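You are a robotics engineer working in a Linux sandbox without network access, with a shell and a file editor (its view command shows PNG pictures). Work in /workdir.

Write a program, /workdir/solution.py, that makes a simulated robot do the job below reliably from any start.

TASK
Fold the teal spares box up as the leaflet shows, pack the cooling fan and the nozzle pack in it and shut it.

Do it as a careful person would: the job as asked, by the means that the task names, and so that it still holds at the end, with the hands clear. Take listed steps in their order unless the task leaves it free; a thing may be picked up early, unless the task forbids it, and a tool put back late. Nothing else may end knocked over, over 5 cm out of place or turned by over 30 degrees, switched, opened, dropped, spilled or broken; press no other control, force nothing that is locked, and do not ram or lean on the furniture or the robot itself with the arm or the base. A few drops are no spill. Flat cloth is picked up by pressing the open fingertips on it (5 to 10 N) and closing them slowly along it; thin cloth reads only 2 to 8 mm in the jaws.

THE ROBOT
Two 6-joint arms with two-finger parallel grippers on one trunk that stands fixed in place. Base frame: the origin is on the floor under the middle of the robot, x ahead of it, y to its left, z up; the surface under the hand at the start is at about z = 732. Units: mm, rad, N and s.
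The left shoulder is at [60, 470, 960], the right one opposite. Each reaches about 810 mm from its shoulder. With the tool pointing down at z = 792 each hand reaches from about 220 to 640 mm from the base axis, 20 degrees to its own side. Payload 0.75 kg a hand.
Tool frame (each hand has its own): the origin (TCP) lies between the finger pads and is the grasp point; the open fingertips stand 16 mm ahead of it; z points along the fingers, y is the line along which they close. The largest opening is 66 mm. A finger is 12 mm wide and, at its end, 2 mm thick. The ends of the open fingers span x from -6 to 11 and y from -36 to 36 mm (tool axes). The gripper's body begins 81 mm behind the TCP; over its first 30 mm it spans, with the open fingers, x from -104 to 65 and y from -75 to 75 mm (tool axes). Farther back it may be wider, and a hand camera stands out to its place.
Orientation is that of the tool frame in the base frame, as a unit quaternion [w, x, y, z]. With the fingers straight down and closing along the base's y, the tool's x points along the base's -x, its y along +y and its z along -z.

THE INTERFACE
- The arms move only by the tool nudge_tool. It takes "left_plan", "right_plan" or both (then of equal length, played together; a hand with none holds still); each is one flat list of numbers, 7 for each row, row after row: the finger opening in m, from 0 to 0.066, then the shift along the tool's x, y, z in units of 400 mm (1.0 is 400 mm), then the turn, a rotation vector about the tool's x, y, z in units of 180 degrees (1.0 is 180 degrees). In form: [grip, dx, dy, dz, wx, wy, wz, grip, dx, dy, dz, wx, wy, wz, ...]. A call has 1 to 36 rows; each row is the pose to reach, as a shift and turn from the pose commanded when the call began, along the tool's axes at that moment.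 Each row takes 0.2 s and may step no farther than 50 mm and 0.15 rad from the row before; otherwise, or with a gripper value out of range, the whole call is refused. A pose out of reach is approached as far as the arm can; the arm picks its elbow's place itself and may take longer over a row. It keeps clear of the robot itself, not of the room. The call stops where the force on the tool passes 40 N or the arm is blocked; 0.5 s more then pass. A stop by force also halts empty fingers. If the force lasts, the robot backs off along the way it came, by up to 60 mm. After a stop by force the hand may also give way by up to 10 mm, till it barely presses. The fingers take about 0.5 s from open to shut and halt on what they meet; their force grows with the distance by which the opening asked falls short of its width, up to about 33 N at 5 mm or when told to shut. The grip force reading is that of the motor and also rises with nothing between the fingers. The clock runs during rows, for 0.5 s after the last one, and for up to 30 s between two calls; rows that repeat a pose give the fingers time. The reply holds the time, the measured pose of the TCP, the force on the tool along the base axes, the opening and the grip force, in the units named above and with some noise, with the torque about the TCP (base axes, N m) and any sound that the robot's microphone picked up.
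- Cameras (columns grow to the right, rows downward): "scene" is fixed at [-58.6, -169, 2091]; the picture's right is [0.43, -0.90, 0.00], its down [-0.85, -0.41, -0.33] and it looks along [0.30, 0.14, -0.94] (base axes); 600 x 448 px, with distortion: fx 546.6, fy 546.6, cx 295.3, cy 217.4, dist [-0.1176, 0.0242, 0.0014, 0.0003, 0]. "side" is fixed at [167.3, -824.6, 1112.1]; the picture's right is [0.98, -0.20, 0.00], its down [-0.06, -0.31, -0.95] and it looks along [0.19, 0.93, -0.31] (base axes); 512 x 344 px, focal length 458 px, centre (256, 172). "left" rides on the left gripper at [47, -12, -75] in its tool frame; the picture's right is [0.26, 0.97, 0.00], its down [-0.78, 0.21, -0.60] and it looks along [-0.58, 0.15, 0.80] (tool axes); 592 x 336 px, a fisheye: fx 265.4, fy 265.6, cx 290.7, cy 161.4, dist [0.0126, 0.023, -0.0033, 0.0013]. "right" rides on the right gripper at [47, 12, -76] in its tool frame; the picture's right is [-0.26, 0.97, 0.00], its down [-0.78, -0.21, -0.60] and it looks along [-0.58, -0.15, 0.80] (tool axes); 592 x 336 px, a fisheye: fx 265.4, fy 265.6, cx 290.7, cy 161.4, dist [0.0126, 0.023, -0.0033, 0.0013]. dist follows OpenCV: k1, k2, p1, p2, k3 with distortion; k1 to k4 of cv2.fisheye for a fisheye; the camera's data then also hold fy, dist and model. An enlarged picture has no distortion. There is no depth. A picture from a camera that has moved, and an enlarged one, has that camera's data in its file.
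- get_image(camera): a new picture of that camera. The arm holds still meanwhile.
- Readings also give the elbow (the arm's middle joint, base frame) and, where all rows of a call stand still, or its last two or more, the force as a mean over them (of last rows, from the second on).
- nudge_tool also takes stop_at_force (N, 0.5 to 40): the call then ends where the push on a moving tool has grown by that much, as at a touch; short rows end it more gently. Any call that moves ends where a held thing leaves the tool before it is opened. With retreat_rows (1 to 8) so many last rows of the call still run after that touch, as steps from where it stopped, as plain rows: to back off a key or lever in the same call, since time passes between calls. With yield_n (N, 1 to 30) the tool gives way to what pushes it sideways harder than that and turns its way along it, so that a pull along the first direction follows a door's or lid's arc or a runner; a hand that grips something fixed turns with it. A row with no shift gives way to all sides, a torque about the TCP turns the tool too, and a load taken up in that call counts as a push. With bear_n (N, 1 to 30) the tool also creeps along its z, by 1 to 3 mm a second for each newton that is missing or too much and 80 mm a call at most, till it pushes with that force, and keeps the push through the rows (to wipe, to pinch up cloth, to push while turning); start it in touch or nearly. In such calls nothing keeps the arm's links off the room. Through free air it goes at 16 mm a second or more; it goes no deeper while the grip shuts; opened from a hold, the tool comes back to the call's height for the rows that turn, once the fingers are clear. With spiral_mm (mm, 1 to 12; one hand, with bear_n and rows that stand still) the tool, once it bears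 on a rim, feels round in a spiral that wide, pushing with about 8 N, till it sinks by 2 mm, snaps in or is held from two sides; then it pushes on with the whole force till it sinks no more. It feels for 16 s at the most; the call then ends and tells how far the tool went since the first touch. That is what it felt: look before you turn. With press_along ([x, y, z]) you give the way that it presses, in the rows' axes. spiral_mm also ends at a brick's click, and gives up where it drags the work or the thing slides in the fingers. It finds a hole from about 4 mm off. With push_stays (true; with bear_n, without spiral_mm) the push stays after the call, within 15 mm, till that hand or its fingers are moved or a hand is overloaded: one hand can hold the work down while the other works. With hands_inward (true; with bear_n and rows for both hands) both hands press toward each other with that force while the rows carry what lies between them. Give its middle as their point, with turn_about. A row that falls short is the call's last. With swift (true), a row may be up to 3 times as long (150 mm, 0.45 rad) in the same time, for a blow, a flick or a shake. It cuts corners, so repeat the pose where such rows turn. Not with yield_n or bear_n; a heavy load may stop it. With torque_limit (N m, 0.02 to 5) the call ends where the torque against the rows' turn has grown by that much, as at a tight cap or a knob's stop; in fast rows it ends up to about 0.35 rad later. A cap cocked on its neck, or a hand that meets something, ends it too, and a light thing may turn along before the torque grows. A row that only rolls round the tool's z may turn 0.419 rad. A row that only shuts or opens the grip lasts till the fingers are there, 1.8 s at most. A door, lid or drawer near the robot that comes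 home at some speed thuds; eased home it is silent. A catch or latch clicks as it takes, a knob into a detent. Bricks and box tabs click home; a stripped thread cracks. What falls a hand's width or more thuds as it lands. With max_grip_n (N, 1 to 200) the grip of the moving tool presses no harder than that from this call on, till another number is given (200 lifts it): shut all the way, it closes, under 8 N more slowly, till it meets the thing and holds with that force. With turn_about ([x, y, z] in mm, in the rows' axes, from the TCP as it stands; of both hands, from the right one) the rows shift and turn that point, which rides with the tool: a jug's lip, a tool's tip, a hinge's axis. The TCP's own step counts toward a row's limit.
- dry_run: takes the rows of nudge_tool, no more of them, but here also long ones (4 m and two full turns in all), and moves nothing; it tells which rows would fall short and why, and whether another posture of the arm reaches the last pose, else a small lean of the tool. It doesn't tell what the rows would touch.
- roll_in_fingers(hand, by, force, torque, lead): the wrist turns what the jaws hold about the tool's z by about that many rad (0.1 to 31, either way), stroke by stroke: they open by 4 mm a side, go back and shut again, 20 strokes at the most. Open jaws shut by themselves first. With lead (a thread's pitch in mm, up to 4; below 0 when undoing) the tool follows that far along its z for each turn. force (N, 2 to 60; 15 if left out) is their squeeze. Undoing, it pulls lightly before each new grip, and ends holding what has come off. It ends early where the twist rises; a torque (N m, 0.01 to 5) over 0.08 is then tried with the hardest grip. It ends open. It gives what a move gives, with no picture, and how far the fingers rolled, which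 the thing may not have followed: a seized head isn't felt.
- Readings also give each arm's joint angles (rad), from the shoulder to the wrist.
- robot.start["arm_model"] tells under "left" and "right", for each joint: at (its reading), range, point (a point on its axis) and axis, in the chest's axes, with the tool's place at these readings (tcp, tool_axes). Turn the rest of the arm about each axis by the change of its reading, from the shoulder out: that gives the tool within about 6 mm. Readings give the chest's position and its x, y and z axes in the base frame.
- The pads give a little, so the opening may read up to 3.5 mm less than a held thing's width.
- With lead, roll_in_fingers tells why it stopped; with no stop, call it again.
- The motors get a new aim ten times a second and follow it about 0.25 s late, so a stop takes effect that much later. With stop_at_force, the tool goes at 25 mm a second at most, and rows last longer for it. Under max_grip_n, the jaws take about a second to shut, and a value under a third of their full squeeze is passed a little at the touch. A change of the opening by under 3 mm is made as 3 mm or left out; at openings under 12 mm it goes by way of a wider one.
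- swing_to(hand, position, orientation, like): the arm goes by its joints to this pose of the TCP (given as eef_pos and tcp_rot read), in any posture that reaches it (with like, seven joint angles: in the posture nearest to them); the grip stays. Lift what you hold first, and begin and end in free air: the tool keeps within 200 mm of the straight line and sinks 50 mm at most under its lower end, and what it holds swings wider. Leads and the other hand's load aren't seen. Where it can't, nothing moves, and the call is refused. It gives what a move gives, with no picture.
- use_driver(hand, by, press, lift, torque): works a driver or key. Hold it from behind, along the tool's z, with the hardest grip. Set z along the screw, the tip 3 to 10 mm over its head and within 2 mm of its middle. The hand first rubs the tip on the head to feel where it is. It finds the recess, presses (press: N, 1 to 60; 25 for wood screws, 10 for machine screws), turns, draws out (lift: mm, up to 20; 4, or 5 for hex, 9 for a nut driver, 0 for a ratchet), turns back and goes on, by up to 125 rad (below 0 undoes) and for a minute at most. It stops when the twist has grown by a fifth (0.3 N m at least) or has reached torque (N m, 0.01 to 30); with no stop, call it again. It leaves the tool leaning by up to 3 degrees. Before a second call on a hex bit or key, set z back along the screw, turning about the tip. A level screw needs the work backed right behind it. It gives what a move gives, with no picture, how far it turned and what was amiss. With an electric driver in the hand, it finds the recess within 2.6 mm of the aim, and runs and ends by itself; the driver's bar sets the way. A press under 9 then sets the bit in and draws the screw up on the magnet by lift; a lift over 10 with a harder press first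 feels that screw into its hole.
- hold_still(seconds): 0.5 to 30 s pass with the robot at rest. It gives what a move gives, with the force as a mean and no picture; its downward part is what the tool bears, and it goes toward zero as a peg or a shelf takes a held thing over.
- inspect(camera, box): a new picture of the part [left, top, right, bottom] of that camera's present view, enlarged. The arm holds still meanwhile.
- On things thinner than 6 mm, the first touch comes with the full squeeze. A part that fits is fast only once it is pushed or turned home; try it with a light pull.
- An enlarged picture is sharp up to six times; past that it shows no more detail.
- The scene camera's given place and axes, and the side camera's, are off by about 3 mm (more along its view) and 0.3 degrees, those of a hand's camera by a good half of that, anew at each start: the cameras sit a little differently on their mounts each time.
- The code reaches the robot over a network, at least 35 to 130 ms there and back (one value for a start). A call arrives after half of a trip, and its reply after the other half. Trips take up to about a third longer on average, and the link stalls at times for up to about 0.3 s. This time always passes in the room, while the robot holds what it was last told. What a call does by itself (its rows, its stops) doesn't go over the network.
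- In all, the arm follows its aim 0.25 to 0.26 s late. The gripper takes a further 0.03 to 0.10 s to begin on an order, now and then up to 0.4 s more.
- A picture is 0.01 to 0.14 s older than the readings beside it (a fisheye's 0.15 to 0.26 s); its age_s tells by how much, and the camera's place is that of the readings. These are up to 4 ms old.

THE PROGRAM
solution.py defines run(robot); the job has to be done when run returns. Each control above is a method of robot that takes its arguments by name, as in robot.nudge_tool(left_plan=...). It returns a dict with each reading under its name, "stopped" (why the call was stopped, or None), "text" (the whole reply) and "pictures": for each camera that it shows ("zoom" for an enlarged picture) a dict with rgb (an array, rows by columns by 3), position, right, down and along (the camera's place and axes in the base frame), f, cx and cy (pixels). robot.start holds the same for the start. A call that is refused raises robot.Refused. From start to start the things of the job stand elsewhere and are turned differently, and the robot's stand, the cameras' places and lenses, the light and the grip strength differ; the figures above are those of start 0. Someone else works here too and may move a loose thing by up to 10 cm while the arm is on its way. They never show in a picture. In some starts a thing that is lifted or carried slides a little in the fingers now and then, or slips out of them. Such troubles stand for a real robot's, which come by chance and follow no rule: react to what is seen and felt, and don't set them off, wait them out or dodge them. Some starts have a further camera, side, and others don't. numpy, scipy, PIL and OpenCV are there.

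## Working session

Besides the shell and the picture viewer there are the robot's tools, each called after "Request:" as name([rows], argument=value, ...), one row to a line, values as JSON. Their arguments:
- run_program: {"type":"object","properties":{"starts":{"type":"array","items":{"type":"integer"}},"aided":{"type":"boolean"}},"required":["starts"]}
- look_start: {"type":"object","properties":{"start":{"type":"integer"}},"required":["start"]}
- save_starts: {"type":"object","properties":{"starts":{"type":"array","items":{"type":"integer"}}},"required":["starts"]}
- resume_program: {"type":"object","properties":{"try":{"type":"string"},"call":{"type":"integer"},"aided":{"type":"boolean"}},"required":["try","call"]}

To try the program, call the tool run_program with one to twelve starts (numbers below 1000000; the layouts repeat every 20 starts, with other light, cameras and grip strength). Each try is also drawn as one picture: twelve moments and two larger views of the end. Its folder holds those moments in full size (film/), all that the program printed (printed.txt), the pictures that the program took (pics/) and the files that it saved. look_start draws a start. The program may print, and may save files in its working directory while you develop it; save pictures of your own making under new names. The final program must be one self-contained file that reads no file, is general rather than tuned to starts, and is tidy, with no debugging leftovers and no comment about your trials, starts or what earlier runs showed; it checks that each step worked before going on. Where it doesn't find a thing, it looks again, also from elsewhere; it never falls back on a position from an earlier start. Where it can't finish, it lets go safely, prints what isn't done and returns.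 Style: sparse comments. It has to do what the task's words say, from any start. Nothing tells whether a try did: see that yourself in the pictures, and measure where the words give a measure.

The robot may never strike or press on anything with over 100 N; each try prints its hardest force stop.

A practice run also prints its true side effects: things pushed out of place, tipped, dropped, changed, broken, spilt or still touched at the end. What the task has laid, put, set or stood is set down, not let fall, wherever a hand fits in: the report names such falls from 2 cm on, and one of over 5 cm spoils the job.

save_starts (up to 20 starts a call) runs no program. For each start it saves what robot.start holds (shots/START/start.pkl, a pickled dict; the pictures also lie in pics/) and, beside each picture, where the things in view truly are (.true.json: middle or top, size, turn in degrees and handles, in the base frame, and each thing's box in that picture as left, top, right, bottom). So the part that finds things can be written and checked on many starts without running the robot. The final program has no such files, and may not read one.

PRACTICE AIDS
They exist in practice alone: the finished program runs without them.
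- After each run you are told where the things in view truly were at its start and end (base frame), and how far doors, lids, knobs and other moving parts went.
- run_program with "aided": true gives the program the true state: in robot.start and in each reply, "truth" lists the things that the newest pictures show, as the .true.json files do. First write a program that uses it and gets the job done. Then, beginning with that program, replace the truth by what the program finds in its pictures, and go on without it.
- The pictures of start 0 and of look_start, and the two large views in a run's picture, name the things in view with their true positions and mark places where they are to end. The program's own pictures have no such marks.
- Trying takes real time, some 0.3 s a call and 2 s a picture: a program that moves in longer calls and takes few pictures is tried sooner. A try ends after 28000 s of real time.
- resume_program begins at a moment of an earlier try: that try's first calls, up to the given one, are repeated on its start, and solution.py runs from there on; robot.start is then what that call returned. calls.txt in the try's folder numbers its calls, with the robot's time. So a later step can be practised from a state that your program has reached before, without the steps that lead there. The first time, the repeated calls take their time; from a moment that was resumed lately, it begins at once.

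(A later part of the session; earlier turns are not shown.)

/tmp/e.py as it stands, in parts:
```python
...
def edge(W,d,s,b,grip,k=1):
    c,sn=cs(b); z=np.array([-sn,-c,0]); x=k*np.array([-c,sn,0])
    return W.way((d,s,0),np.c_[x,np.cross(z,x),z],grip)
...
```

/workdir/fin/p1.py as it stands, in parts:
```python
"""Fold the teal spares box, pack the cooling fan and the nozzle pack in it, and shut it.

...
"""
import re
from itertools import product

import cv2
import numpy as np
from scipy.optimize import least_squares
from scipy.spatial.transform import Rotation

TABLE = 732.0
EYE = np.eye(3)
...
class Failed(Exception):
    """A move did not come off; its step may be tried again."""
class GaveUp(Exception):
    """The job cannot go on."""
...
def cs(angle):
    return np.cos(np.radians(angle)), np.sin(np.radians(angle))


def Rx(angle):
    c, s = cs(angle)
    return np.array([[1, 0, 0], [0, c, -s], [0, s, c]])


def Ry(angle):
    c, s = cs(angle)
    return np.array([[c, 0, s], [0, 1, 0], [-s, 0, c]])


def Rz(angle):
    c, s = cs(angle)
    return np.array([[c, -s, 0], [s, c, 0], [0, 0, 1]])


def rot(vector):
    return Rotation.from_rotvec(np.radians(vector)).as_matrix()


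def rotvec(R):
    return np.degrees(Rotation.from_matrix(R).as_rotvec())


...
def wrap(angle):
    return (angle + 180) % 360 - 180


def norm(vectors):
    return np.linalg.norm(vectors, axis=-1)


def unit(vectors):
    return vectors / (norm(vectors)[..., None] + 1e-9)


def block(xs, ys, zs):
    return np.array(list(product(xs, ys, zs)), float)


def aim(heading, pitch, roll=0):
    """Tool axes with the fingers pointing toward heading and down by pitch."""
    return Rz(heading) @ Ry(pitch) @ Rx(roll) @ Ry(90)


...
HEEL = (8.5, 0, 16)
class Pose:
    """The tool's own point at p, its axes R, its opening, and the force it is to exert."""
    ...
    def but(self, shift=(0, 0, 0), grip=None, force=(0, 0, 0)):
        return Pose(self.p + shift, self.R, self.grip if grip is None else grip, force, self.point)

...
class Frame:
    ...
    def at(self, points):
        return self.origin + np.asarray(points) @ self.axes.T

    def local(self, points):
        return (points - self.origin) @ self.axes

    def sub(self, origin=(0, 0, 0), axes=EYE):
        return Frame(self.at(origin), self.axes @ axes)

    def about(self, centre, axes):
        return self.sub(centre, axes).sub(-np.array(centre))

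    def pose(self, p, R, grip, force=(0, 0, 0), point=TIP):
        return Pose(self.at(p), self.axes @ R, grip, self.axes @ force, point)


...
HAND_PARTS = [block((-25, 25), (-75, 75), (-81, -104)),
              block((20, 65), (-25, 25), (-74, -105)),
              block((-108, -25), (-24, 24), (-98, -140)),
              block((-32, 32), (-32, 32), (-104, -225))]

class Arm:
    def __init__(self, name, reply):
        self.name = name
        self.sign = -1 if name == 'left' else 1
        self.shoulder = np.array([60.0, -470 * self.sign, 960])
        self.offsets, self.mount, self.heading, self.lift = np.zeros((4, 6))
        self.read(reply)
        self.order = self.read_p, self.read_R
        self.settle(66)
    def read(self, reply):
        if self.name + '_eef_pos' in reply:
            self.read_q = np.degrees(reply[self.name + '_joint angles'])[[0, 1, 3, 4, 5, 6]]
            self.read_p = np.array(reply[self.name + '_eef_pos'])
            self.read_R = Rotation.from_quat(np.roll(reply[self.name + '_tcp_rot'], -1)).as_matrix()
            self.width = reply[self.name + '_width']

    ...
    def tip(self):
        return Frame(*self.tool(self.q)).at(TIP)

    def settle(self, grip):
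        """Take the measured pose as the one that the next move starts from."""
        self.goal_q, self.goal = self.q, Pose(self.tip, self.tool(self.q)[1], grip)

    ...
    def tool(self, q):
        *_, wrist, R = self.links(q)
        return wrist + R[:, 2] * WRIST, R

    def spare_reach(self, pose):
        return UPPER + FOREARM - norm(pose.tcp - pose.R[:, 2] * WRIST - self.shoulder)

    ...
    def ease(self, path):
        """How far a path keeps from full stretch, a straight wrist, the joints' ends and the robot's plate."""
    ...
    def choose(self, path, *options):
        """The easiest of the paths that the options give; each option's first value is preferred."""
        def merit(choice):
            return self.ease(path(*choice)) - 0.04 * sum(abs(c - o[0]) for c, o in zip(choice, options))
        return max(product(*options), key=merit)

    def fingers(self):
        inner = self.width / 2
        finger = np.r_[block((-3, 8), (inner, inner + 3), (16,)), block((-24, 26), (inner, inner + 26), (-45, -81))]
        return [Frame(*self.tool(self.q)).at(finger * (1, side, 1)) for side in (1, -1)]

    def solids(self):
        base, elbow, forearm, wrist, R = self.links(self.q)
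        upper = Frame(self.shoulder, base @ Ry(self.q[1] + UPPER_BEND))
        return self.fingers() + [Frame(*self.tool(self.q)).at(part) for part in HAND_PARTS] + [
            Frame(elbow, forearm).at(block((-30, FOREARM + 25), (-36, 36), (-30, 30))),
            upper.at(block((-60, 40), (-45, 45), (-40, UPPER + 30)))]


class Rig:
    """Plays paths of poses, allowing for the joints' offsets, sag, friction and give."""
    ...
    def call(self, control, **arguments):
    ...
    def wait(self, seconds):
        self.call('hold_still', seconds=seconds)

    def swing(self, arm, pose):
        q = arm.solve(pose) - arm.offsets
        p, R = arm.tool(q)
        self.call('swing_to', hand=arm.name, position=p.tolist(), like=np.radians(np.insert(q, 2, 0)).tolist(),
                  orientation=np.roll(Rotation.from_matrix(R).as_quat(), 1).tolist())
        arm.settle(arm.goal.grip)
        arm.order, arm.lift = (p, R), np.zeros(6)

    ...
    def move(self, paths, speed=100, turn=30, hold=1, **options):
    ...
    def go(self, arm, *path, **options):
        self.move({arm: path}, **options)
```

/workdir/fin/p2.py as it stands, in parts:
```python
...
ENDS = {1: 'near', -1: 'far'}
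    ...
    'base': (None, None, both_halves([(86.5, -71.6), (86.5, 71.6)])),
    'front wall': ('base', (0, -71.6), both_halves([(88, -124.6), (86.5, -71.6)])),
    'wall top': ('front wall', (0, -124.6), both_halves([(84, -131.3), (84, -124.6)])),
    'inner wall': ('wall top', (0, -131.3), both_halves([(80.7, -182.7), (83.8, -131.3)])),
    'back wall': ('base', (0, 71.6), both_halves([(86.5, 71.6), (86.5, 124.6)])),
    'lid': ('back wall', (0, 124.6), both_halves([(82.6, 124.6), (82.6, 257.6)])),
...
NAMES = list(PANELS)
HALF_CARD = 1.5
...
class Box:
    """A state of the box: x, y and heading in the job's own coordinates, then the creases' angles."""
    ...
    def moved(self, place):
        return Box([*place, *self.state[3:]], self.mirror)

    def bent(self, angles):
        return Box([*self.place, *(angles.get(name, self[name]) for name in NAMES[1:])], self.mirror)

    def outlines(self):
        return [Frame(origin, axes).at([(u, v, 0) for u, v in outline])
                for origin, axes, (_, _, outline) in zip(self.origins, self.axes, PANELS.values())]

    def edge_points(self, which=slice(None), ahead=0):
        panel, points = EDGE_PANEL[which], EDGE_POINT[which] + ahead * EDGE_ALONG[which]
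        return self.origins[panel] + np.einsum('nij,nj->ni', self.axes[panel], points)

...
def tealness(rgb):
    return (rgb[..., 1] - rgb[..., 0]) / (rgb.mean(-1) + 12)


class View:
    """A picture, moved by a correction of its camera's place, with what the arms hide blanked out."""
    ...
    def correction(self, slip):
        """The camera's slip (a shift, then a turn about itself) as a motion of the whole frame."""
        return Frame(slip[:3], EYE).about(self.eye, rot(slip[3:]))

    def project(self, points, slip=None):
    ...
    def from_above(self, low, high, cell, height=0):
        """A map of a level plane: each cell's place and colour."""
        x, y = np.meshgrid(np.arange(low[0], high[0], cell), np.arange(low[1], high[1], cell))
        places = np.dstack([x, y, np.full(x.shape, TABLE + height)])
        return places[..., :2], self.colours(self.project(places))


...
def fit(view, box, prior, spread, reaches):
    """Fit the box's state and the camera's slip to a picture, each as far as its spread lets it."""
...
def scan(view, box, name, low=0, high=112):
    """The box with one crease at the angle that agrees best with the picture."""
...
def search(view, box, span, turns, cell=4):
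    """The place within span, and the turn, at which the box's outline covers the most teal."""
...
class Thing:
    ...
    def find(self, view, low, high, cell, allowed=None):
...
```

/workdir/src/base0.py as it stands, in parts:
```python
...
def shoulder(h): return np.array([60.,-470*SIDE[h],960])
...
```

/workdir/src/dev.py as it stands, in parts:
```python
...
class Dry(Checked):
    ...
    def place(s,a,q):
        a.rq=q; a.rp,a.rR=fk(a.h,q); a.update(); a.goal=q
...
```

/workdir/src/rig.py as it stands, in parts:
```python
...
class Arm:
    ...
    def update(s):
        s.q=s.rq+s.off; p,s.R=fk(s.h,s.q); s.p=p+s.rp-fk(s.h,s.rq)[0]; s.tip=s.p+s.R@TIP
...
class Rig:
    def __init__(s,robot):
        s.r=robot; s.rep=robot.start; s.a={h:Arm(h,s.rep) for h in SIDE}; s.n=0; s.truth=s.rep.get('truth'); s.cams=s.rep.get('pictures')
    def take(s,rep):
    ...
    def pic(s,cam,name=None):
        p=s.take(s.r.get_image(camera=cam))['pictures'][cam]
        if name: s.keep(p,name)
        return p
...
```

```bash
cd /workdir/fin && cat > p3.py <<'E'
def table_top(view, box):
    """A map's cells, and the even surface round the blank among them."""
    places, rgb = view.from_above((170, -620), (820, 680), 2.5)
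    shade = cv2.GaussianBlur(np.log(np.nan_to_num(rgb, nan=1e3) + 10), (0, 0), 1.2)
    even = (np.hypot(*np.gradient(shade, axis=(0, 1))).max(-1) < 0.022) & (tealness(rgb) < 0.15)
    labels = cv2.connectedComponents(even.astype(np.uint8), connectivity=4)[1]
    close = norm(places - box.frame.at((0, 60, 0))[:2]) < 290
    warm = rgb[..., 1] > np.maximum(0.8 * rgb[..., 0], rgb[..., 2])
    counts = np.bincount(labels[even & close & warm], minlength=2)
    return places, np.isin(labels, np.flatnonzero(counts > max(0.15 * counts.max(), 1)))


# The job

FOLDING_PLACE = np.array([405, 30, 159])
PACKING_PLACE = np.array([420, 0, 180])
MIDDLE = np.array([400, 0, TABLE])
SURVEY = [((-30, -60, 130), 50, 75, 0), ((-20, -90, 100), 50, 80, 70), ((20, 40, 110), 55, 55, 40),
          ((10, -30, 80), 85, 55, -20), ((-40, -60, 100), 55, 80, -70), ((40, -60, 100), 25, 55, -40)]
CAMERA_SPREAD = np.array([3.5, 3.5, 5, 0.35, 0.35, 0.35])


def true_hand(arm, reading, offsets, mount):
    q, p, R = reading
    (p0, R0), (p1, R1) = arm.tool(q), arm.tool(q + offsets)
    return Frame(p + p1 - p0, R1 @ R0.T @ R).sub(mount[:3], rot(mount[3:]))


class Shot:
    """A picture from a hand's camera with that arm's readings."""

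    def __init__(self, rig, arm):
        self.picture = rig.call('get_image', camera=arm.name)['pictures'][arm.name]
        self.arm, self.reading, self.width = arm, (arm.read_q, arm.read_p, arm.read_R), arm.width

    def hand(self):
        return true_hand(self.arm, self.reading, self.arm.offsets, self.arm.mount)

    def view(self):
        hand, (_, p, R) = self.hand(), self.reading
        return View(self.picture, hand.sub(axes=R.T).sub(-p), [hand.at(f) for f in fingers(self.width)], margin=5)


class Bench:
    """The arms, the cameras and what is known of the box and the things."""

    def __init__(self, robot):
        self.rig = Rig(robot)
        self.go, self.move, self.wait = self.rig.go, self.rig.move, self.rig.wait
        self.scene = robot.start['pictures']['scene']
        self.correction = Frame((0, 0, 0), EYE)
        self.box, self.loose, self.parked = None, set(), {}
        self.front_arm, self.lid_arm = self.rig.arms

    def clear(self, *arms):
        """Let go, back out and swing the hands over the robot's own plate, out of the camera's way."""
        for arm in arms or self.rig.arms:
            if self.parked.get(arm) is arm.order:
                continue
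            if arm.tip[2] < TABLE + 190:
                loose = arm.goal.but(grip=min(arm.width + 16, 66) if arm.goal.grip < arm.width - 1 else None)
                out = loose.but(-45 * loose.R[:, 2])
                up = out.but(Z * max(TABLE + 190 - out.p[2], 0))
                self.go(arm, *[pose for pose in (loose, loose, out, up) if arm.spare_reach(pose) > 2], speed=130)
            self.rig.swing(arm, Pose((70, -220 * arm.sign, 950), aim(88 * arm.sign, 85), arm.goal.grip))
            self.parked[arm] = arm.order

    def overview(self, points=None, margin=20):
        """A picture from the scene camera, enlarged on the points if any are given."""
        if points is None:
            picture = self.rig.call('get_image', camera='scene')['pictures']['scene']
        else:
            spread = (points[:, None] + block(*[(-margin, margin)] * 2, (0,))).reshape(-1, 3)
            pixels = View(self.scene, self.correction).project(spread)
            whole, low, high = np.array(self.scene['rgb'].shape[1::-1]), pixels.min(0), pixels.max(0)
            size = np.clip(((high - low) / whole).max(), 1 / 6, 1) * whole
            corner = np.clip((low + high - size) / 2, 0, whole - size)
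            picture = self.rig.call('inspect', camera='scene', box=[int(x) for x in (*corner, *corner + size)])
            picture = picture['pictures']['zoom']
        return View(picture, self.correction, [solid for arm in self.rig.arms for solid in arm.solids()])

    def refine(self, view, box, unknown):
        spread = np.r_[20, 20, 8, [4 * (name in self.loose) for name in NAMES[1:]], np.zeros(6)]
        if unknown:
            box = fit(view, box, np.r_[box.state, np.zeros(6)], spread, (18, 9, 4))[0]
            for name in unknown:
                box = scan(view, box, name)
        box, _, support = fit(view, box, np.r_[box.state, np.zeros(6)], spread, (6, 3) if unknown else (18, 9, 4))
        return support, box

    def look(self, *unknown):
        """Measure the box anew, the creases named at any angle; returns how far it has shifted."""
        before = self.box
        self.loose.update(unknown)
        view = self.overview(np.vstack(before.outlines()))
        support, box = self.refine(view, before, unknown)
        if support < 0.6:
            box = search(self.overview(), before, 150, range(-45, 46, 3))
            other = self.refine(self.overview(np.vstack(box.outlines())), box, unknown)
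            support, box = other if other[0] > support else self.refine(view, before, unknown)
        if support < 0.3:
            raise Failed('the box cannot be made out')
        self.box = box
        return norm(box.edge_points() - box.moved(before.place).edge_points()).max()

    def find_blank(self):
        """Find the flat blank, first with the arms parked and then with each turned aside."""
        for aside in (None, *self.rig.arms):
            self.clear()
            if aside:
                self.rig.swing(aside, Pose((330, -420 * aside.sign, 960), aim(0, 85), 66))
            flat = Box(np.r_[450, 50, np.zeros(len(NAMES))], 1)
            box = search(self.overview(), flat, 280, range(0, 360, 3))
            x, y, heading = box.place
            if abs(wrap(heading)) < 90:
                box = Box(np.r_[x, -y, wrap(-heading) + 180, box.state[3:]], -1)
            view = self.overview(np.vstack(box.outlines()))
            spread = np.r_[50, 50, 20, np.zeros(len(NAMES) - 1), CAMERA_SPREAD]
            self.box, slip, support = fit(view, box, np.r_[box.state, np.zeros(6)], spread, (14, 7, 3, 3))
            if support > 0.5:
                self.correction = view.correction(slip)
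                self.front_arm, self.lid_arm = self.rig.arms[::self.box.mirror]
                return
        raise GaveUp('the flat box was not found')

    def survey(self, arm):
        """Pictures of the blank from several poses of one hand, each with the blank's place at the time."""
        for _ in range(3):
            shots = []
            for offset, heading, pitch, roll in SURVEY:
                self.go(arm, Pose(MIDDLE + offset * np.array([1, arm.sign, 1]),
                                  aim(heading * arm.sign, pitch, roll * arm.sign), 66), speed=180, turn=40, hold=3)
                shots.append((Shot(self.rig, arm), self.box))
            self.clear()
            if self.look() < 2:
                return shots
        raise GaveUp('the box does not lie still')

    def calibrate(self):
        """Find the joints' offsets and the cameras' errors that make all pictures of the blank agree."""
        shots = [shot for arm in self.rig.arms for shot in self.survey(arm)]
        spread = np.r_[np.tile(np.repeat([3, 3, 2, 0.25], 3), 2), 5, 5, 0.3]
        values, seen = np.zeros(len(spread)), {}

        def drift(x):
            return Frame((x[24], x[25], 0), EYE).about(MIDDLE, Rz(x[26]))

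        def errors(x):
            parts, world = [x / spread], drift(x)
            for shot, hand in seen.items():
                own = x[:24].reshape(2, 2, 6)[self.rig.arms.index(shot.arm)]
                model = true_hand(shot.arm, shot.reading, *own)
                parts += [(model.origin - world.at(hand.origin)) / 0.8,
                          rotvec(model.axes @ (world.axes @ hand.axes).T) / 0.27]
            return np.concatenate(parts)

        for shot, box in shots * 2:
            view = shot.view()
            reaches = (10, 5, 3) if shot in seen else (40, 30, 20, 12, 6, 3)
            slack = np.r_[np.zeros(len(box.state)), 20, 20, 20, 5, 5, 5]
            _, slip, support = fit(view, box, np.r_[box.state, np.zeros(6)], slack, reaches)
            if support > 0.55:
                hand = shot.hand()
                seen[shot] = view.correction(slip).sub(hand.origin, hand.axes)
                values = least_squares(errors, values, x_scale=spread, loss='soft_l1', f_scale=2, max_nfev=8).x
                for arm, own in zip(self.rig.arms, values[:24].reshape(2, 2, 6)):
                    arm.offsets, arm.mount = own
        if min(sum(shot.arm is arm for shot in seen) for arm in self.rig.arms) < 3:
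            raise GaveUp('the hands could not be measured against the blank')
        for arm in self.rig.arms:
            arm.settle(66)
        self.correction = drift(values).sub(self.correction.origin, self.correction.axes)
        self.look()

    def press(self, arm, frame, headings, pitches, force, grip=60, above=70):
        """Hold the box down with two fingertips at the frame's origin."""
        def path(heading, pitch):
            touch = frame.pose((0, 0, 0.5), aim(heading, pitch), grip, point=HEEL)
            return [touch.but(Z * above), touch.but(Z * 12), touch, touch, touch.but(force=-Z * force)]
        hover, *down = path(*arm.choose(path, headings, pitches))
        self.go(arm, hover, speed=180, turn=45)
        if self.look() > 8:
            raise Failed('the box was moved')
        self.go(arm, *down, speed=60)
        self.look()

    def drag(self, goal):
        """Slide the box over the table under the fingertips of both hands."""
        walled = self.box['front wall'] > 45
        spots = {self.front_arm: ((-10, (100, 110, 90), (72, 80)) if walled
                                  else (-80, (125, 110, 140, 95), (60, 50, 42, 70, 80))),
                 self.lid_arm: (160, (-100, -85, -115, -70), (60, 50, 42, 70, 80))}
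        frames = [self.box.moved(place).frame for place in np.linspace(self.box.place, goal, 5)]
        paths = {}
        for arm, (v, headings, pitches) in spots.items():
            def path(heading, pitch):
                return [frame.pose((0, v, 3.5), aim(heading, pitch), 20, point=HEEL) for frame in frames]
            paths[arm] = path(*arm.choose(path, headings, pitches))
        self.move({arm: [path[0].but(Z * 80)] for arm, path in paths.items()}, speed=180, turn=45)
        if self.look() > 8:
            return
        self.move({arm: [path[0].but(Z * 12), path[0], path[0], path[0].but(force=-Z * 7)]
                   for arm, path in paths.items()}, speed=60)
        self.move({arm: [pose.but(force=3 * unit(path[-1].p - path[0].p) - Z * 7) for pose in path]
                   for arm, path in paths.items()}, speed=60, turn=20, hold=2)
        self.move({arm: [arm.goal.but(force=-Z * 5), arm.goal.but()] for arm in paths})

    def bring(self, goal, slack=9):
        """See that the box lies within slack (mm at its walls) of the goal."""
        for _ in range(6):
            way = goal - self.box.place
            if norm(way * (1, 1, 2.5)) < slack:
                return
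            self.drag(self.box.place + way * min(1, 55 / max(abs(way[2]), 1)))
            self.clear()
            self.look()
        if norm((goal - self.box.place) * (1, 1, 2.5)) > 2 * slack:
            raise Failed('the box could not be slid into place')


E
cat > p4.py <<'E'
def lid_frame(frame, slope):
    """The frame of the lid, at its crease, with the back wall raised by slope."""
    return frame.sub((0, 71.6, HALF_CARD), Rx(slope)).sub((0, 53, 0))


def on_flap(lid, fold, grip=0, out=16, pull=0):
    """A grip on the flap from beyond its free edge."""
    return lid.sub((0, 133, 0), Rx(fold)).pose((0, out, 0), Rx(90), grip, (0, pull, 0))


class Folder(Bench):
    def expect(self, angles):
        self.box = self.box.bent(angles)

    def fold_side(self, su, attempt):
        """Lift the side's edge by friction, get a finger under it and bend it far past upright."""
        holder, worker = (self.lid_arm, self.front_arm)[::su]
        self.bring(FOLDING_PLACE + np.array([-5, 0, 0]) * attempt)
        half_turn = Rz(90 + 90 * su)
        self.press(holder, self.box.frame.sub(axes=half_turn).sub((20, -20, 3)), (100, 90, 110, 120), (52, 47, 58), 15)

        def finger(p, ramp, force=(0, 0, 0)):
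            return self.box.frame.sub(axes=half_turn).sub((-86.5, 10, HALF_CARD)).pose(
                p, Ry(ramp) @ aim(-90, pitch), 66, force, (8.5, -33, 16))

        def lift(angle):
            inward, up = Ry(angle)[:, 0], Ry(angle)[:, 2]
            return finger(-53 * inward, angle / 2 - 8, (9 + attempt) * inward + up * np.interp(angle, (0, 5, 20), (-2, 0.5, 2)))

        def arc(angle, push=3):
            inward, up = Ry(angle)[:, 0], Ry(angle)[:, 2]
            depth = (Ry(70)[:, 0] if angle < 70 else inward) * min(9, 3 + angle / 4)
            return finger(-53 * inward - HALF_CARD * up + depth + Y * np.interp(angle, (40, 120), (0, 25)), -15,
                          push * min(angle / 60, 1) * up + np.interp(angle, (20, 50), (5, 0)) * inward)

        def outline(choice):
            nonlocal pitch
            pitch = choice
            return [finger((-60, 0, 50), -8), finger((-60, 0, 0), -15), arc(60), arc(141), arc(70).but(Z * 50)]

        pitch, = worker.choose(outline, (62, 55, 70, 48, 78))
        self.go(worker, finger((-60, 0, 50), -8), speed=180, turn=45)
        for _ in range(1 + min(attempt, 1)):
            self.go(worker, finger((-60, 0, 0), -8), finger((-60, 0, 0), -8, -3 * Z), speed=60)
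            self.go(worker, lift(0), speed=20)
            self.go(worker, *map(lift, np.linspace(0, 32, 7)), speed=50, hold=0)
            self.go(worker, finger((-62, 0, 28), -8), speed=80)
            self.look()
        self.go(worker, finger((-60, 0, 20), -15), finger((-60, 0, 0), -15), finger((-60, 0, 0), -15, -2 * Z), speed=60)
        self.go(worker, arc(6), speed=25)
        self.go(worker, *map(arc, np.linspace(6, 141, 14)), speed=45)
        self.wait(8)
        self.go(worker, *(arc(angle, 0) for angle in np.linspace(141, 68, 6)), speed=70)

    def fold_ear(self, su, sv, attempt):
        """Sweep an ear inward with one finger, then pinch it against its side so that it stays in."""
        holder, worker = (self.front_arm, self.lid_arm)[::sv]
        self.bring(FOLDING_PLACE, 16)
        self.press(holder, self.box.frame.sub(axes=Rz(90 + 90 * sv)).sub((0, 106, 3)), (-90, -80, -100),
                   (60, 52, 68, 76), 14, above=80)
        corner = self.box.frame.sub(axes=np.diag([-su, -sv, 1])).sub((-86.5, -68.3, 0))

        def path(pitch, steep, lean):
            def outer(u, v, z=9, grip=66):
                return corner.pose((u, v, z), Ry(-7) @ aim(90, pitch), grip, point=(7, grip / 2, 16))

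            def inner(u, v, heading, grip, z=11):
                return corner.pose((u, v, z), Ry(lean) @ aim(heading, steep), grip, point=(2.5, -grip / 2, 16))
            gap = 18 - min(attempt, 2)
            return [outer(-22, -42, 75), outer(-22, -42, 25), outer(-8, -43), outer(4, -44), outer(20, -40),
                    outer(33, -28, 9, 52), outer(41, -10, 10, 46), outer(42, 2, 11, 46), outer(38, -30, 11, 46),
                    outer(34, -56, 12, 46), inner(24, -54, 88, 56), inner(27, -36, 88, 56), inner(37, -18, 88, 58),
                    inner(41, 0, 85, 58), inner(41, 8, 84, 50), inner(39, 20, 84, 42), inner(31, 31, 85, 34),
                    inner(gap - HALF_CARD, 38, 86, gap), inner(30, 31, 85, 34), inner(40, 16, 85, 46),
                    inner(42, -10, 85, 58), inner(42, -12, 85, 62, 80)]

        poses = path(*worker.choose(path, (62, 56, 68, 50, 75, 82), (66, 60, 72, 54, 80), (0, 4, 8)))
        self.go(worker, poses[0], speed=180, turn=45)
        self.go(worker, *poses[1:11], speed=70)
        self.go(worker, *poses[11:15], speed=60)
        self.go(worker, *poses[15:18], speed=40)
        self.wait(7)
        self.go(worker, *poses[18:], speed=60)

    def grab_far_side(self, frame, grip=0, z=24, push=0):
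        return frame.sub((-86.5, 18, HALF_CARD), Ry(2)).pose((0, 0, z), aim(-90, 62), grip, (0, 0, -push))

    def hold_far_side(self):
        self.go(self.lid_arm, self.grab_far_side(self.box.frame, 40, 90), speed=180, turn=45)
        if self.look() > 8:
            raise Failed('the box was moved')
        self.go(self.lid_arm, self.grab_far_side(self.box.frame, 40), speed=80)
        self.go(self.lid_arm, self.grab_far_side(self.box.frame), hold=4)
        if not 0.8 < self.lid_arm.width < 7:
            raise Failed('the far side is not in the grip')
        self.expect({'far side': 91})

    def raise_front(self, attempt):
        """Tip the box back, slip the fingers under the front wall, and raise and curl it."""
        holder, worker = self.lid_arm, self.front_arm
        self.bring(FOLDING_PLACE)
        self.hold_far_side()
        box = self.box.frame
        crease = box.sub((-10, -71.6, HALF_CARD), Rz(90))

        def tips(x, z, force=(0, 0, 0), pitch=42):
            return crease.pose((x, 0, z), aim(0, pitch), 24, force)

        def arc(angle):
            c, s = cs(angle)
            radius = np.interp(angle, (30, 75), (90, 100))
            return tips(-radius * c, radius * s, min(angle / 20, 1.5) * np.array([s, 0, c]))

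        self.go(worker, tips(-135, 70), speed=180, turn=45)
        self.move({holder: [self.grab_far_side(box.about((0, 71.6, 4), Rx(-11 - 2 * attempt)))],
                   worker: [tips(-135, 15)]}, speed=50, turn=15)
        self.go(worker, tips(-97, 15), speed=60)
        self.go(holder, self.grab_far_side(box), self.grab_far_side(box, push=8), speed=40, turn=15)
        self.go(worker, *map(arc, np.linspace(10, 86, 10)), speed=60)
        self.go(worker, *(tips(x, z, (1, 0, -2), pitch) for x, z, pitch in
                          ((8, 96, 42), (18, 87, 42), (26, 73, 44), (27, 58, 48), (24, 45, 52))), speed=35)
        self.wait(6)
        self.go(worker, tips(20, 70, pitch=46), tips(-5, 95), tips(-50, 110), speed=60)
        self.expect({'front wall': 49, 'wall top': 47})

    def lock_front(self, attempt):
        """Draw the inner wall over and in, and rub it down between the fingers till its tabs click."""
        worker, clicks = self.front_arm, self.rig.clicks
        self.bring(FOLDING_PLACE, 20)
        self.hold_far_side()
        self.go(self.lid_arm, self.grab_far_side(self.box.frame, push=8))
        self.look()
        crease = self.box.frame.sub((8, -71.6, HALF_CARD), Rz(90))

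        def lead(x, z, ramp):
            return crease.pose((x, 0, z), Ry(ramp) @ aim(90, 62 - ramp / 3), 44, point=(5, -23, 16))

        def astride(z, ramp, grip, along=0):
            return crease.pose((-HALF_CARD, along, z), Ry(ramp) @ aim(90, 62 - ramp / 3), grip, point=(5, grip / 2, 16))

        self.go(worker, lead(-60, 110, -25), lead(-50, 76, -25), speed=150, turn=45)
        self.go(worker, lead(-20, 76, -25), lead(5, 76, -25), lead(22, 72, -22), lead(30, 62, -20), speed=50)
        self.go(worker, astride(38, -16, 42), astride(24, -10, 42), speed=40)
        self.go(worker, astride(14, -4, 35), astride(6, 0, 30), astride(5, 0, 24), speed=18, hold=3)
        self.go(worker, astride(8, 0, 12).but(grip=24), speed=15, hold=2)
        self.go(worker, worker.goal.but(grip=5), hold=5)
        self.expect({'front wall': 90, 'wall top': 80, 'inner wall': 100, 'near side': 89, 'near front ear': 90,
                     'far front ear': 90})
        for along, squeeze, push in ((0, 11, 16), (0, 14, 20), (-22, 14, 20), (25, 14, 20)):
            if self.rig.clicks >= clicks + 2:
                break
            self.go(worker, worker.goal.but(grip=17), hold=4, max_grip_n=200)
            self.go(worker, astride(24, 0, 10, along).but(grip=17), speed=30)
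            self.go(worker, worker.goal.but(grip=0), hold=4, max_grip_n=squeeze)
            self.go(worker, *(astride(z, 0, 10, along).but(grip=0, force=-Z * push) for z in (22, 14, 6)), speed=15)
        self.go(worker, worker.goal.but(grip=20), hold=4, max_grip_n=200)
        self.go(worker, worker.goal.but(Z * 70, 24))
        if self.rig.clicks == clicks:
            raise Failed('the tabs did not click')
        self.clear(self.lid_arm)
        self.look()
        top = self.box.frame.pose((0, -66, 57), aim(90, 90), 50)
        self.go(worker, top.but(Z * 30), turn=45)
        self.go(worker, top, top.but(force=-Z * 26), speed=40, hold=12)
        self.go(worker, top, top.but(Z * 30))
        self.expect({'wall top': 90, 'inner wall': 90})

    def raise_back(self, attempt):
        """Tip the box by its front wall, take the flap, and pull the lid and the back wall upright."""
        holder, worker = self.front_arm, self.lid_arm
        if self.box['back wall'] < 10:
            self.bring(PACKING_PLACE)
        box, rest = self.box.frame, self.box['back wall']

        def clasp(tilt, grip=0, z=14, push=0):
            frame = box.about((0, -73, 1), Rx(tilt)).sub((8, -68.3, 0), Rz(90))
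            return frame.pose((0, 0, z), aim(90, 62), grip, (0, 0, -push))

        def lid(tilt, slope):
            return lid_frame(box.about((0, -73, 1), Rx(tilt)), slope)

        def arc(slope, pull=0):
            return on_flap(lid(0, slope), np.interp(slope, (45, 97), (0, -10)), pull=pull)

        tilt = max(22 - 0.7 * rest, 0)
        self.move({holder: [clasp(0, 40, 90)], worker: [on_flap(lid(tilt, rest - 2), 8, 66, 90).but(Z * 60)]},
                  speed=180, turn=45)
        if self.look() > 8:
            raise Failed('the box was moved')
        self.move({holder: [clasp(0, 40)], worker: [on_flap(lid(tilt, rest - 2), 8, 66, 90)]}, speed=80)
        self.go(holder, clasp(0), hold=4)
        if not 5 < holder.width < 14:
            raise Failed('the front wall is not in the grip')
        self.go(holder, clasp(tilt), turn=15)
        self.go(worker, on_flap(lid(tilt, rest - 2), 8, 66), speed=80)
        self.go(worker, worker.goal.but(grip=0), hold=4)
        if worker.width < 0.8:
            self.go(worker, on_flap(lid(tilt, rest - 2), 8, 66, 90))
            self.go(holder, clasp(0), turn=15)
            raise Failed('the flap is not in the grip')
        shares, slope = np.linspace(0, 1, 5), max(38, rest)
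        self.move({holder: [clasp(tilt * (1 - t)) for t in shares] + [clasp(0, push=10)],
                   worker: [on_flap(lid(tilt * (1 - t), rest + (slope - rest) * t), 8 - 8 * t, pull=1) for t in shares]},
                  speed=60, turn=15)
        self.go(worker, *(arc(angle, 2) for angle in np.linspace(slope, 97, 9)), speed=90)
        self.wait(7)
        self.go(worker, *map(arc, np.linspace(97, 44, 6)), speed=110)
        self.go(worker, worker.goal.but(grip=50), on_flap(lid(0, 44), 0, 56, 90))
        self.expect({'back wall': 42})
        self.loose.add('lid')

    def hold_floor(self):
        self.press(self.front_arm, self.box.frame.sub((0, -10, 3)), (90, 100, 80, 110), (68, 64, 76), 20, above=90)

    def slope(self):
        """The back wall's angle at which a straight lid would have its end where the real one has."""
        return self.box['back wall'] + 0.7 * self.box['lid']

    def take_card(self, arm):
        self.go(arm, arm.goal.but(grip=0), hold=4)
        if not 0.8 < arm.width < 7:
            raise Failed('the card is not in the grip')

    def fold_wing(self, su, attempt):
        """Turn a wing up in the grip, then push it over and pinch it to the lid so that it stays upright."""
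        worker = self.lid_arm
        self.hold_floor()
        c, s = cs(9)
        R = np.array([[su * c, 0, -s], [-su * s, 0, -c], [0, su, 0]])
        gap, start = 21 - 2 * attempt, self.box[f'{ENDS[su]} wing']

        def crease(lift=0):
            return lid_frame(self.box.frame, self.slope() + lift).sub(axes=np.diag([su, 1, 1])).sub((82, 0, 0))

        def grip(fold, opening=0, along=90, lift=0):
            return crease(lift).pose(Ry(-fold) @ (27, along, 0), Ry(-fold) @ R, opening)

        def upper(u, height, opening, roll, along=90):
            return crease().pose((u, along, height), Ry(roll) @ R, opening, point=(2.5, su * opening / 2, 16))

        self.go(worker, on_flap(lid_frame(self.box.frame, self.slope()), 0, 56, 90), speed=180, turn=45)
        if start < 35:
            self.go(worker, grip(start, 56, 150), speed=120)
            self.go(worker, grip(start, 56), speed=80)
            self.take_card(worker)
            self.go(worker, *(grip(fold, lift=min(fold / 15, 3)) for fold in np.linspace(start, 102, 5)), turn=35)
            self.wait(3)
            self.go(worker, grip(78, lift=2), grip(55), grip(55, 30), grip(55, 30, 142), turn=35)
        self.go(worker, upper(54, 30, 44, 8, 142), upper(54, 30, 44, 8), turn=45)
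        self.go(worker, upper(15, 33, 46, 8), upper(-6, 33, 42, 6), upper(-22, 33, 37, 3), upper(-32, 32, 34, 0), speed=40)
        self.go(worker, upper(-38, gap - HALF_CARD, gap, 0), speed=20, hold=3)
        self.wait(7)
        self.go(worker, upper(-36, 52, 58, 0), upper(-36, 52, 58, 0, 150), speed=60)

    def fold_flap(self, attempt):
        worker = self.lid_arm
        self.hold_floor()
        start = self.box['flap']

        def grip(fold, opening=0, out=24):
            return on_flap(lid_frame(self.box.frame, self.slope() - 8 * min((fold - start) / 60, 1)), fold, opening, out)

        self.go(worker, grip(start, 56, 90), speed=180, turn=45)
        self.go(worker, grip(start, 56), speed=100)
        self.take_card(worker)
        self.go(worker, *map(grip, np.linspace(start, 98, 5)), turn=35)
        self.wait(7)
        self.go(worker, grip(80), grip(60), grip(60, 30), grip(60, 30, 80), turn=35)

    def shut(self, attempt):
        """One hand swings the lid over from behind; the other holds the box and then tucks the flap in."""
        holder, worker = self.front_arm, self.lid_arm
        self.press(holder, self.box.frame.sub((0, -68, 56)), (90,), (45,), 16, grip=50, above=60)

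        def upper(x, z, pitch, grip=56, push=0):
            crease = self.box.frame.sub((0, 71.6, HALF_CARD), Rz(-90))
            return crease.pose((x, 0, z), aim(0, pitch, 90), grip, (push, 0, 0), (2.5, grip / 2 + HALF_CARD, 16))

        def behind(slope, along, gap):
            c, s = cs(slope)
            return upper(-along * c - gap * s, along * s - gap * c, 42)

        def over(slope, pitch, grip=56, push=0):
            c, s = cs(slope)
            return upper(52 * c - HALF_CARD * s, 53 + 52 * s + HALF_CARD * c, pitch, grip, push)

        def tuck(slope, fold, gap=0, push=0):
            pitch = np.interp(fold - slope, (20, 80), (50, 38))
            flap = self.box.frame.sub((0, 71.6, 54.5), Rx(180 - slope)).sub((0, 133, 0), Rx(fold))
            gap += HALF_CARD + 5.5 * abs(cs(fold - slope + pitch)[0])
            return Pose(flap.at((0, 23, -gap)), self.box.frame.axes @ aim(90, pitch), 50, flap.axes[:, 2] * push)

        def shift(v, z):
            return self.box.frame.axes @ (0, v, z)

        self.go(worker, upper(-240, 170, 60), upper(-225, 70, 42), speed=150, turn=45)
        self.go(worker, *(behind(slope, 174, 2 + 12 * max(np.tan(np.radians(64 - slope)), 0))
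                          for slope in np.linspace(min(24, self.slope() - 8), 66, 6)), speed=80)
        self.go(worker, behind(76, 145, 2), behind(84, 120, 2), behind(91, 103, 1), speed=70)
        self.go(worker, over(78, 45), over(70, 45, 58), over(52, 47, 58), over(37, 50, 58), speed=35)
        self.go(holder, holder.goal.but(), holder.goal.but(shift(-45, 30)), tuck(37, 56).but(shift(-55, 15)))
        self.expect({'back wall': 90, 'lid': 48})
        self.look()
        self.go(holder, tuck(37, 56, 14))
        stages = ((36, 60, 0), (32, 76, 3), (27, 93, 5), (22, 105, 6), (16, 106, 6))
        self.move({holder: [tuck(slope, fold, 0, push) for slope, fold, push in stages],
                   worker: [over(slope, np.interp(slope, (16, 37), (68, 50)), 56, push) for slope, _, push in stages]},
                  speed=22, hold=2)
        self.go(worker, over(13, 70), speed=30)
        self.go(holder, holder.goal.but(shift(-30, 25)), speed=40)
        self.go(worker, over(3, 80).but(force=-Z * 3), speed=30)
        self.expect({'back wall': 88, 'lid': 90, 'flap': 88, 'near back ear': 90, 'far back ear': 90})
        self.press(holder, self.box.frame.sub((0, -62, 56)), (90,), (45,), 14, grip=50, above=30)
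        self.wait(7)


class Job(Folder):
    def __init__(self, robot):
        super().__init__(robot)
        self.things = [Thing('cooling fan', (40, 40, 20), blackness, 0.3),
                       Thing('nozzle pack', (56, 38, 18), yellowness, 0.1)]
        self.table = None

    def on_table(self, places):
        return np.all(places @ self.table[:, :2].T + self.table[:, 2] < 20, -1)

    def locate(self, thing):
        """Find a thing from the scene camera or else from the hands, held over the table."""
        self.clear()
        bounds = (170, -620), (820, 680), 2.5, self.on_table
        if thing.find(self.overview(), *bounds):
            return
        for arm, x, y in product(self.rig.arms, (280, 480), (330,)):
            self.rig.swing(arm, Pose((x, -y * arm.sign, 1000), aim(0, 90), 66))
            self.go(arm, arm.goal.but(grip=66), hold=3)
            found = thing.find(Shot(self.rig, arm).view(), *bounds)
            self.clear()
            if found:
                return
        raise Failed(f'the {thing.name} was not found')

    def carry(self, thing, target, headings, pitches, height):
        """Take a thing where it lies and set it down at the target, passing over things up to height."""
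        arm = self.arm_for(thing)

        def grasp(place, heading, pitch, grip, up=0):
            return Pose(place + Z * (10 + up), aim(heading, pitch), grip, point=(2.5, 0, 10))

        def path(quarters, pitch, heading):
            taken = thing.heading + 90 * quarters
            return [grasp(thing.place, taken, pitch, 66, 95), grasp(thing.place, taken, pitch, 66),
                    grasp(thing.place, taken, pitch, 0, height), grasp(target, heading, pitch, 0, height),
                    grasp(target, heading, pitch, 0)]

        def merit(choice):
            awkward = abs(wrap(thing.heading + 90 * choice[0] - 30 * arm.sign)) / 60
            return arm.ease(path(*choice)) - awkward - thing.size[1 - choice[0] % 2] / 4 + choice[1] / 20

        choice = max(product(range(4), pitches, headings), key=merit)
        self.go(arm, path(*choice)[0], speed=180, turn=45, hold=3)
        before = thing.heading
        if not thing.find(Shot(self.rig, arm).view(), thing.place - 75, thing.place + 75, 1.5):
            raise Failed(f'the {thing.name} was moved')
        period = 90 if thing.size[0] == thing.size[1] else 180
        thing.heading = before + (thing.heading - before + period / 2) % period - period / 2
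        hover, take, lifted, above, put = path(*choice)
        width = thing.size[1 - choice[0] % 2]

        def check_grip():
            if abs(arm.width - width) > 6:
                raise Failed(f'the {thing.name} is not in the grip')

        self.go(arm, take.but(Z * 40), take, speed=80, hold=2)
        self.go(arm, take.but(grip=0), hold=4)
        check_grip()
        self.go(arm, lifted, speed=120)
        check_grip()
        self.go(arm, above, put.but(Z * 25), speed=140, turn=45)
        check_grip()
        self.go(arm, put, put.but(force=-Z * 3), speed=35, hold=2)
        check_grip()
        self.go(arm, put.but(grip=min(width + 10, 66)), hold=3)
        self.go(arm, arm.goal.but(Z * 80))
        thing.place = target

    def arm_for(self, thing):
        return min(self.rig.arms, key=lambda arm: norm(thing.place - arm.shoulder))

    def clearance(self, places):
        """The distance from all that the blank is going to sweep."""
        stops = np.vstack([np.linspace(self.box.place, FOLDING_PLACE, 8), np.linspace(FOLDING_PLACE, PACKING_PLACE, 4)])
        swept = np.vstack([self.box.moved(place).edge_points()[::2, :2] for place in stops])
        return cKDTree(swept).query(places[..., :2])[0]

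    def set_aside(self, thing):
        """Move a thing to the nearest free spot on the table that the blank will not cover."""
        self.clear()
        places, free = table_top(self.overview(), self.box)
        free |= norm(places - thing.place[:2]) < 45
        room = cv2.distanceTransform(free.astype(np.uint8), cv2.DIST_L2, 5) * 2.5
        outreach = norm(places - self.arm_for(thing).shoulder[:2])
        merit = (np.minimum.reduce([room - 42, self.clearance(places) - 62, 585 - outreach, places[..., 0] - 290]).clip(None, 8)
                 - norm(places - thing.place[:2]) / 50)
        spot = places[np.unravel_index(merit.argmax(), merit.shape)]
        self.carry(thing, np.array([*spot, TABLE]), (0,), (85, 75, 65, 55), 25)

    def make_room(self, thing, attempt):
        self.locate(thing)
        if self.clearance(thing.place) < 48:
            self.set_aside(thing)
            self.locate(thing)
            if self.clearance(thing.place) < 40:
                raise Failed(f'the {thing.name} is still in the way')

    def pack(self, thing, attempt):
        self.locate(thing)
        spot = (38, 15, 3) if self.arm_for(thing) is self.lid_arm else (-22, -25, 3)
        self.carry(thing, self.box.frame.at(spot), (0,), (85, 76, 68), 175 if spot[0] > 0 else 75)
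        self.clear()
        found = thing.find(self.overview(thing.place[None], 100), thing.place - 90, thing.place + 90, 1.5)
        if not found or np.any(np.abs(self.box.frame.local(thing.place)[:2]) > (62, 46)):
            raise Failed(f'the {thing.name} is not seen in the box')

    def steps(self):
        """Each step's name, what does it, and the range that each crease must then be in."""
        steps = [(f'make room for the blank beside the {thing.name}', partial(self.make_room, thing), {})
                 for thing in self.things]
        steps += [(f'fold up the {ENDS[su]} side', partial(self.fold_side, su), {f'{ENDS[su]} side': (72, 100)})
                  for su in (-1, 1)]
        steps += [(f'fold in the {ENDS[su]} {end} ear', partial(self.fold_ear, su, sv),
                   {f'{ENDS[su]} {end} ear': (82, 112)}) for sv, end in ((-1, 'front'), (1, 'back')) for su in (-1, 1)]
        steps += [('raise the front wall', self.raise_front, {'front wall': (30, 95)}),
                  ('lock the inner wall', self.lock_front, {'front wall': (83, 97)}),
                  ('raise the back wall', self.raise_back, {'back wall': (28, 70)})]
        steps += [(f'fold the {ENDS[su]} wing', partial(self.fold_wing, su), {f'{ENDS[su]} wing': (86, 112)})
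                  for su in (1, -1)]
        steps += [('fold the flap', self.fold_flap, {'back wall': (15, 70), 'flap': (42, 85)})]
        steps += [(f'pack the {thing.name}', partial(self.pack, thing), {}) for thing in self.things]
        return steps + [('shut the lid', self.shut, {'back wall': (83, 97), 'lid': (83, 100)})]

    def carry_out(self, name, action, ranges):
        for attempt in range(4):
            try:
                action(attempt)
                trouble = None
            except Failed as failure:
                trouble = failure
            try:
                self.clear()
                self.look(*ranges)
            except Failed as failure:
                trouble = failure
            trouble = trouble or next((f'the {crease} is at {self.box[crease]:.0f} degrees'
                                       for crease, (low, high) in ranges.items()
                                       if not low <= self.box[crease] <= high), None)
            if not trouble:
                return
            print(f'Could not {name}: {trouble}.')
        raise GaveUp(f'could not {name}')

    def prepare(self):
        self.find_blank()
        self.calibrate()
        places, top = table_top(self.overview(), self.box)
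        self.table = ConvexHull(np.r_[places[top], self.box.edge_points()[:, :2]]).equations

    def do(self):
        left = self.steps()
        try:
            self.prepare()
            while left:
                self.carry_out(*left[0])
                left.pop(0)
            print('The box is folded, packed and shut.')
        except (Failed, GaveUp) as trouble:
            print(f'Stopped: {trouble}. Not done: {", ".join(name for name, _, _ in left)}.')
            for arm in self.rig.arms:
                with suppress(Failed):
                    self.clear(arm)


def run(robot):
    Job(robot).do()
E
python3 - <<'E'
s=open('p1.py').read()
s=s.replace("import re\nfrom itertools import product","import re\nfrom contextlib import suppress\nfrom functools import partial\nfrom itertools import product")
s=s.replace("from scipy.spatial.transform import Rotation","from scipy.spatial import ConvexHull, cKDTree\nfrom scipy.spatial.transform import Rotation")
a=s.index("    def fingers(self):"); b=s.index("    def solids(self):")
s=s[:a]+s[b:]
s=s.replace("return self.fingers() + [Frame(*self.tool(self.q)).at(part) for part in HAND_PARTS] + [","return [Frame(*self.tool(self.q)).at(part) for part in fingers(self.width) + HAND_PARTS] + [")
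s=s.replace("class Arm:",'''def fingers(opening):
    inner = opening / 2
    finger = np.r_[block((-3, 8), (inner, inner + 3), (16,)), block((-24, 26), (inner, inner + 26), (-45, -81))]
    return [finger, finger * (1, -1, 1)]


class Arm:''')
open('p1.py','w').write(s)
E
cat > build.sh <<'E'
#!/bin/sh
cd /workdir/fin && cat p1.py p2.py p3.py p4.py > prog.py && python3 -c "import prog"
E
chmod +x build.sh && ./build.sh && wc prog.py
```

```text
 1355  7732 66018 prog.py
```

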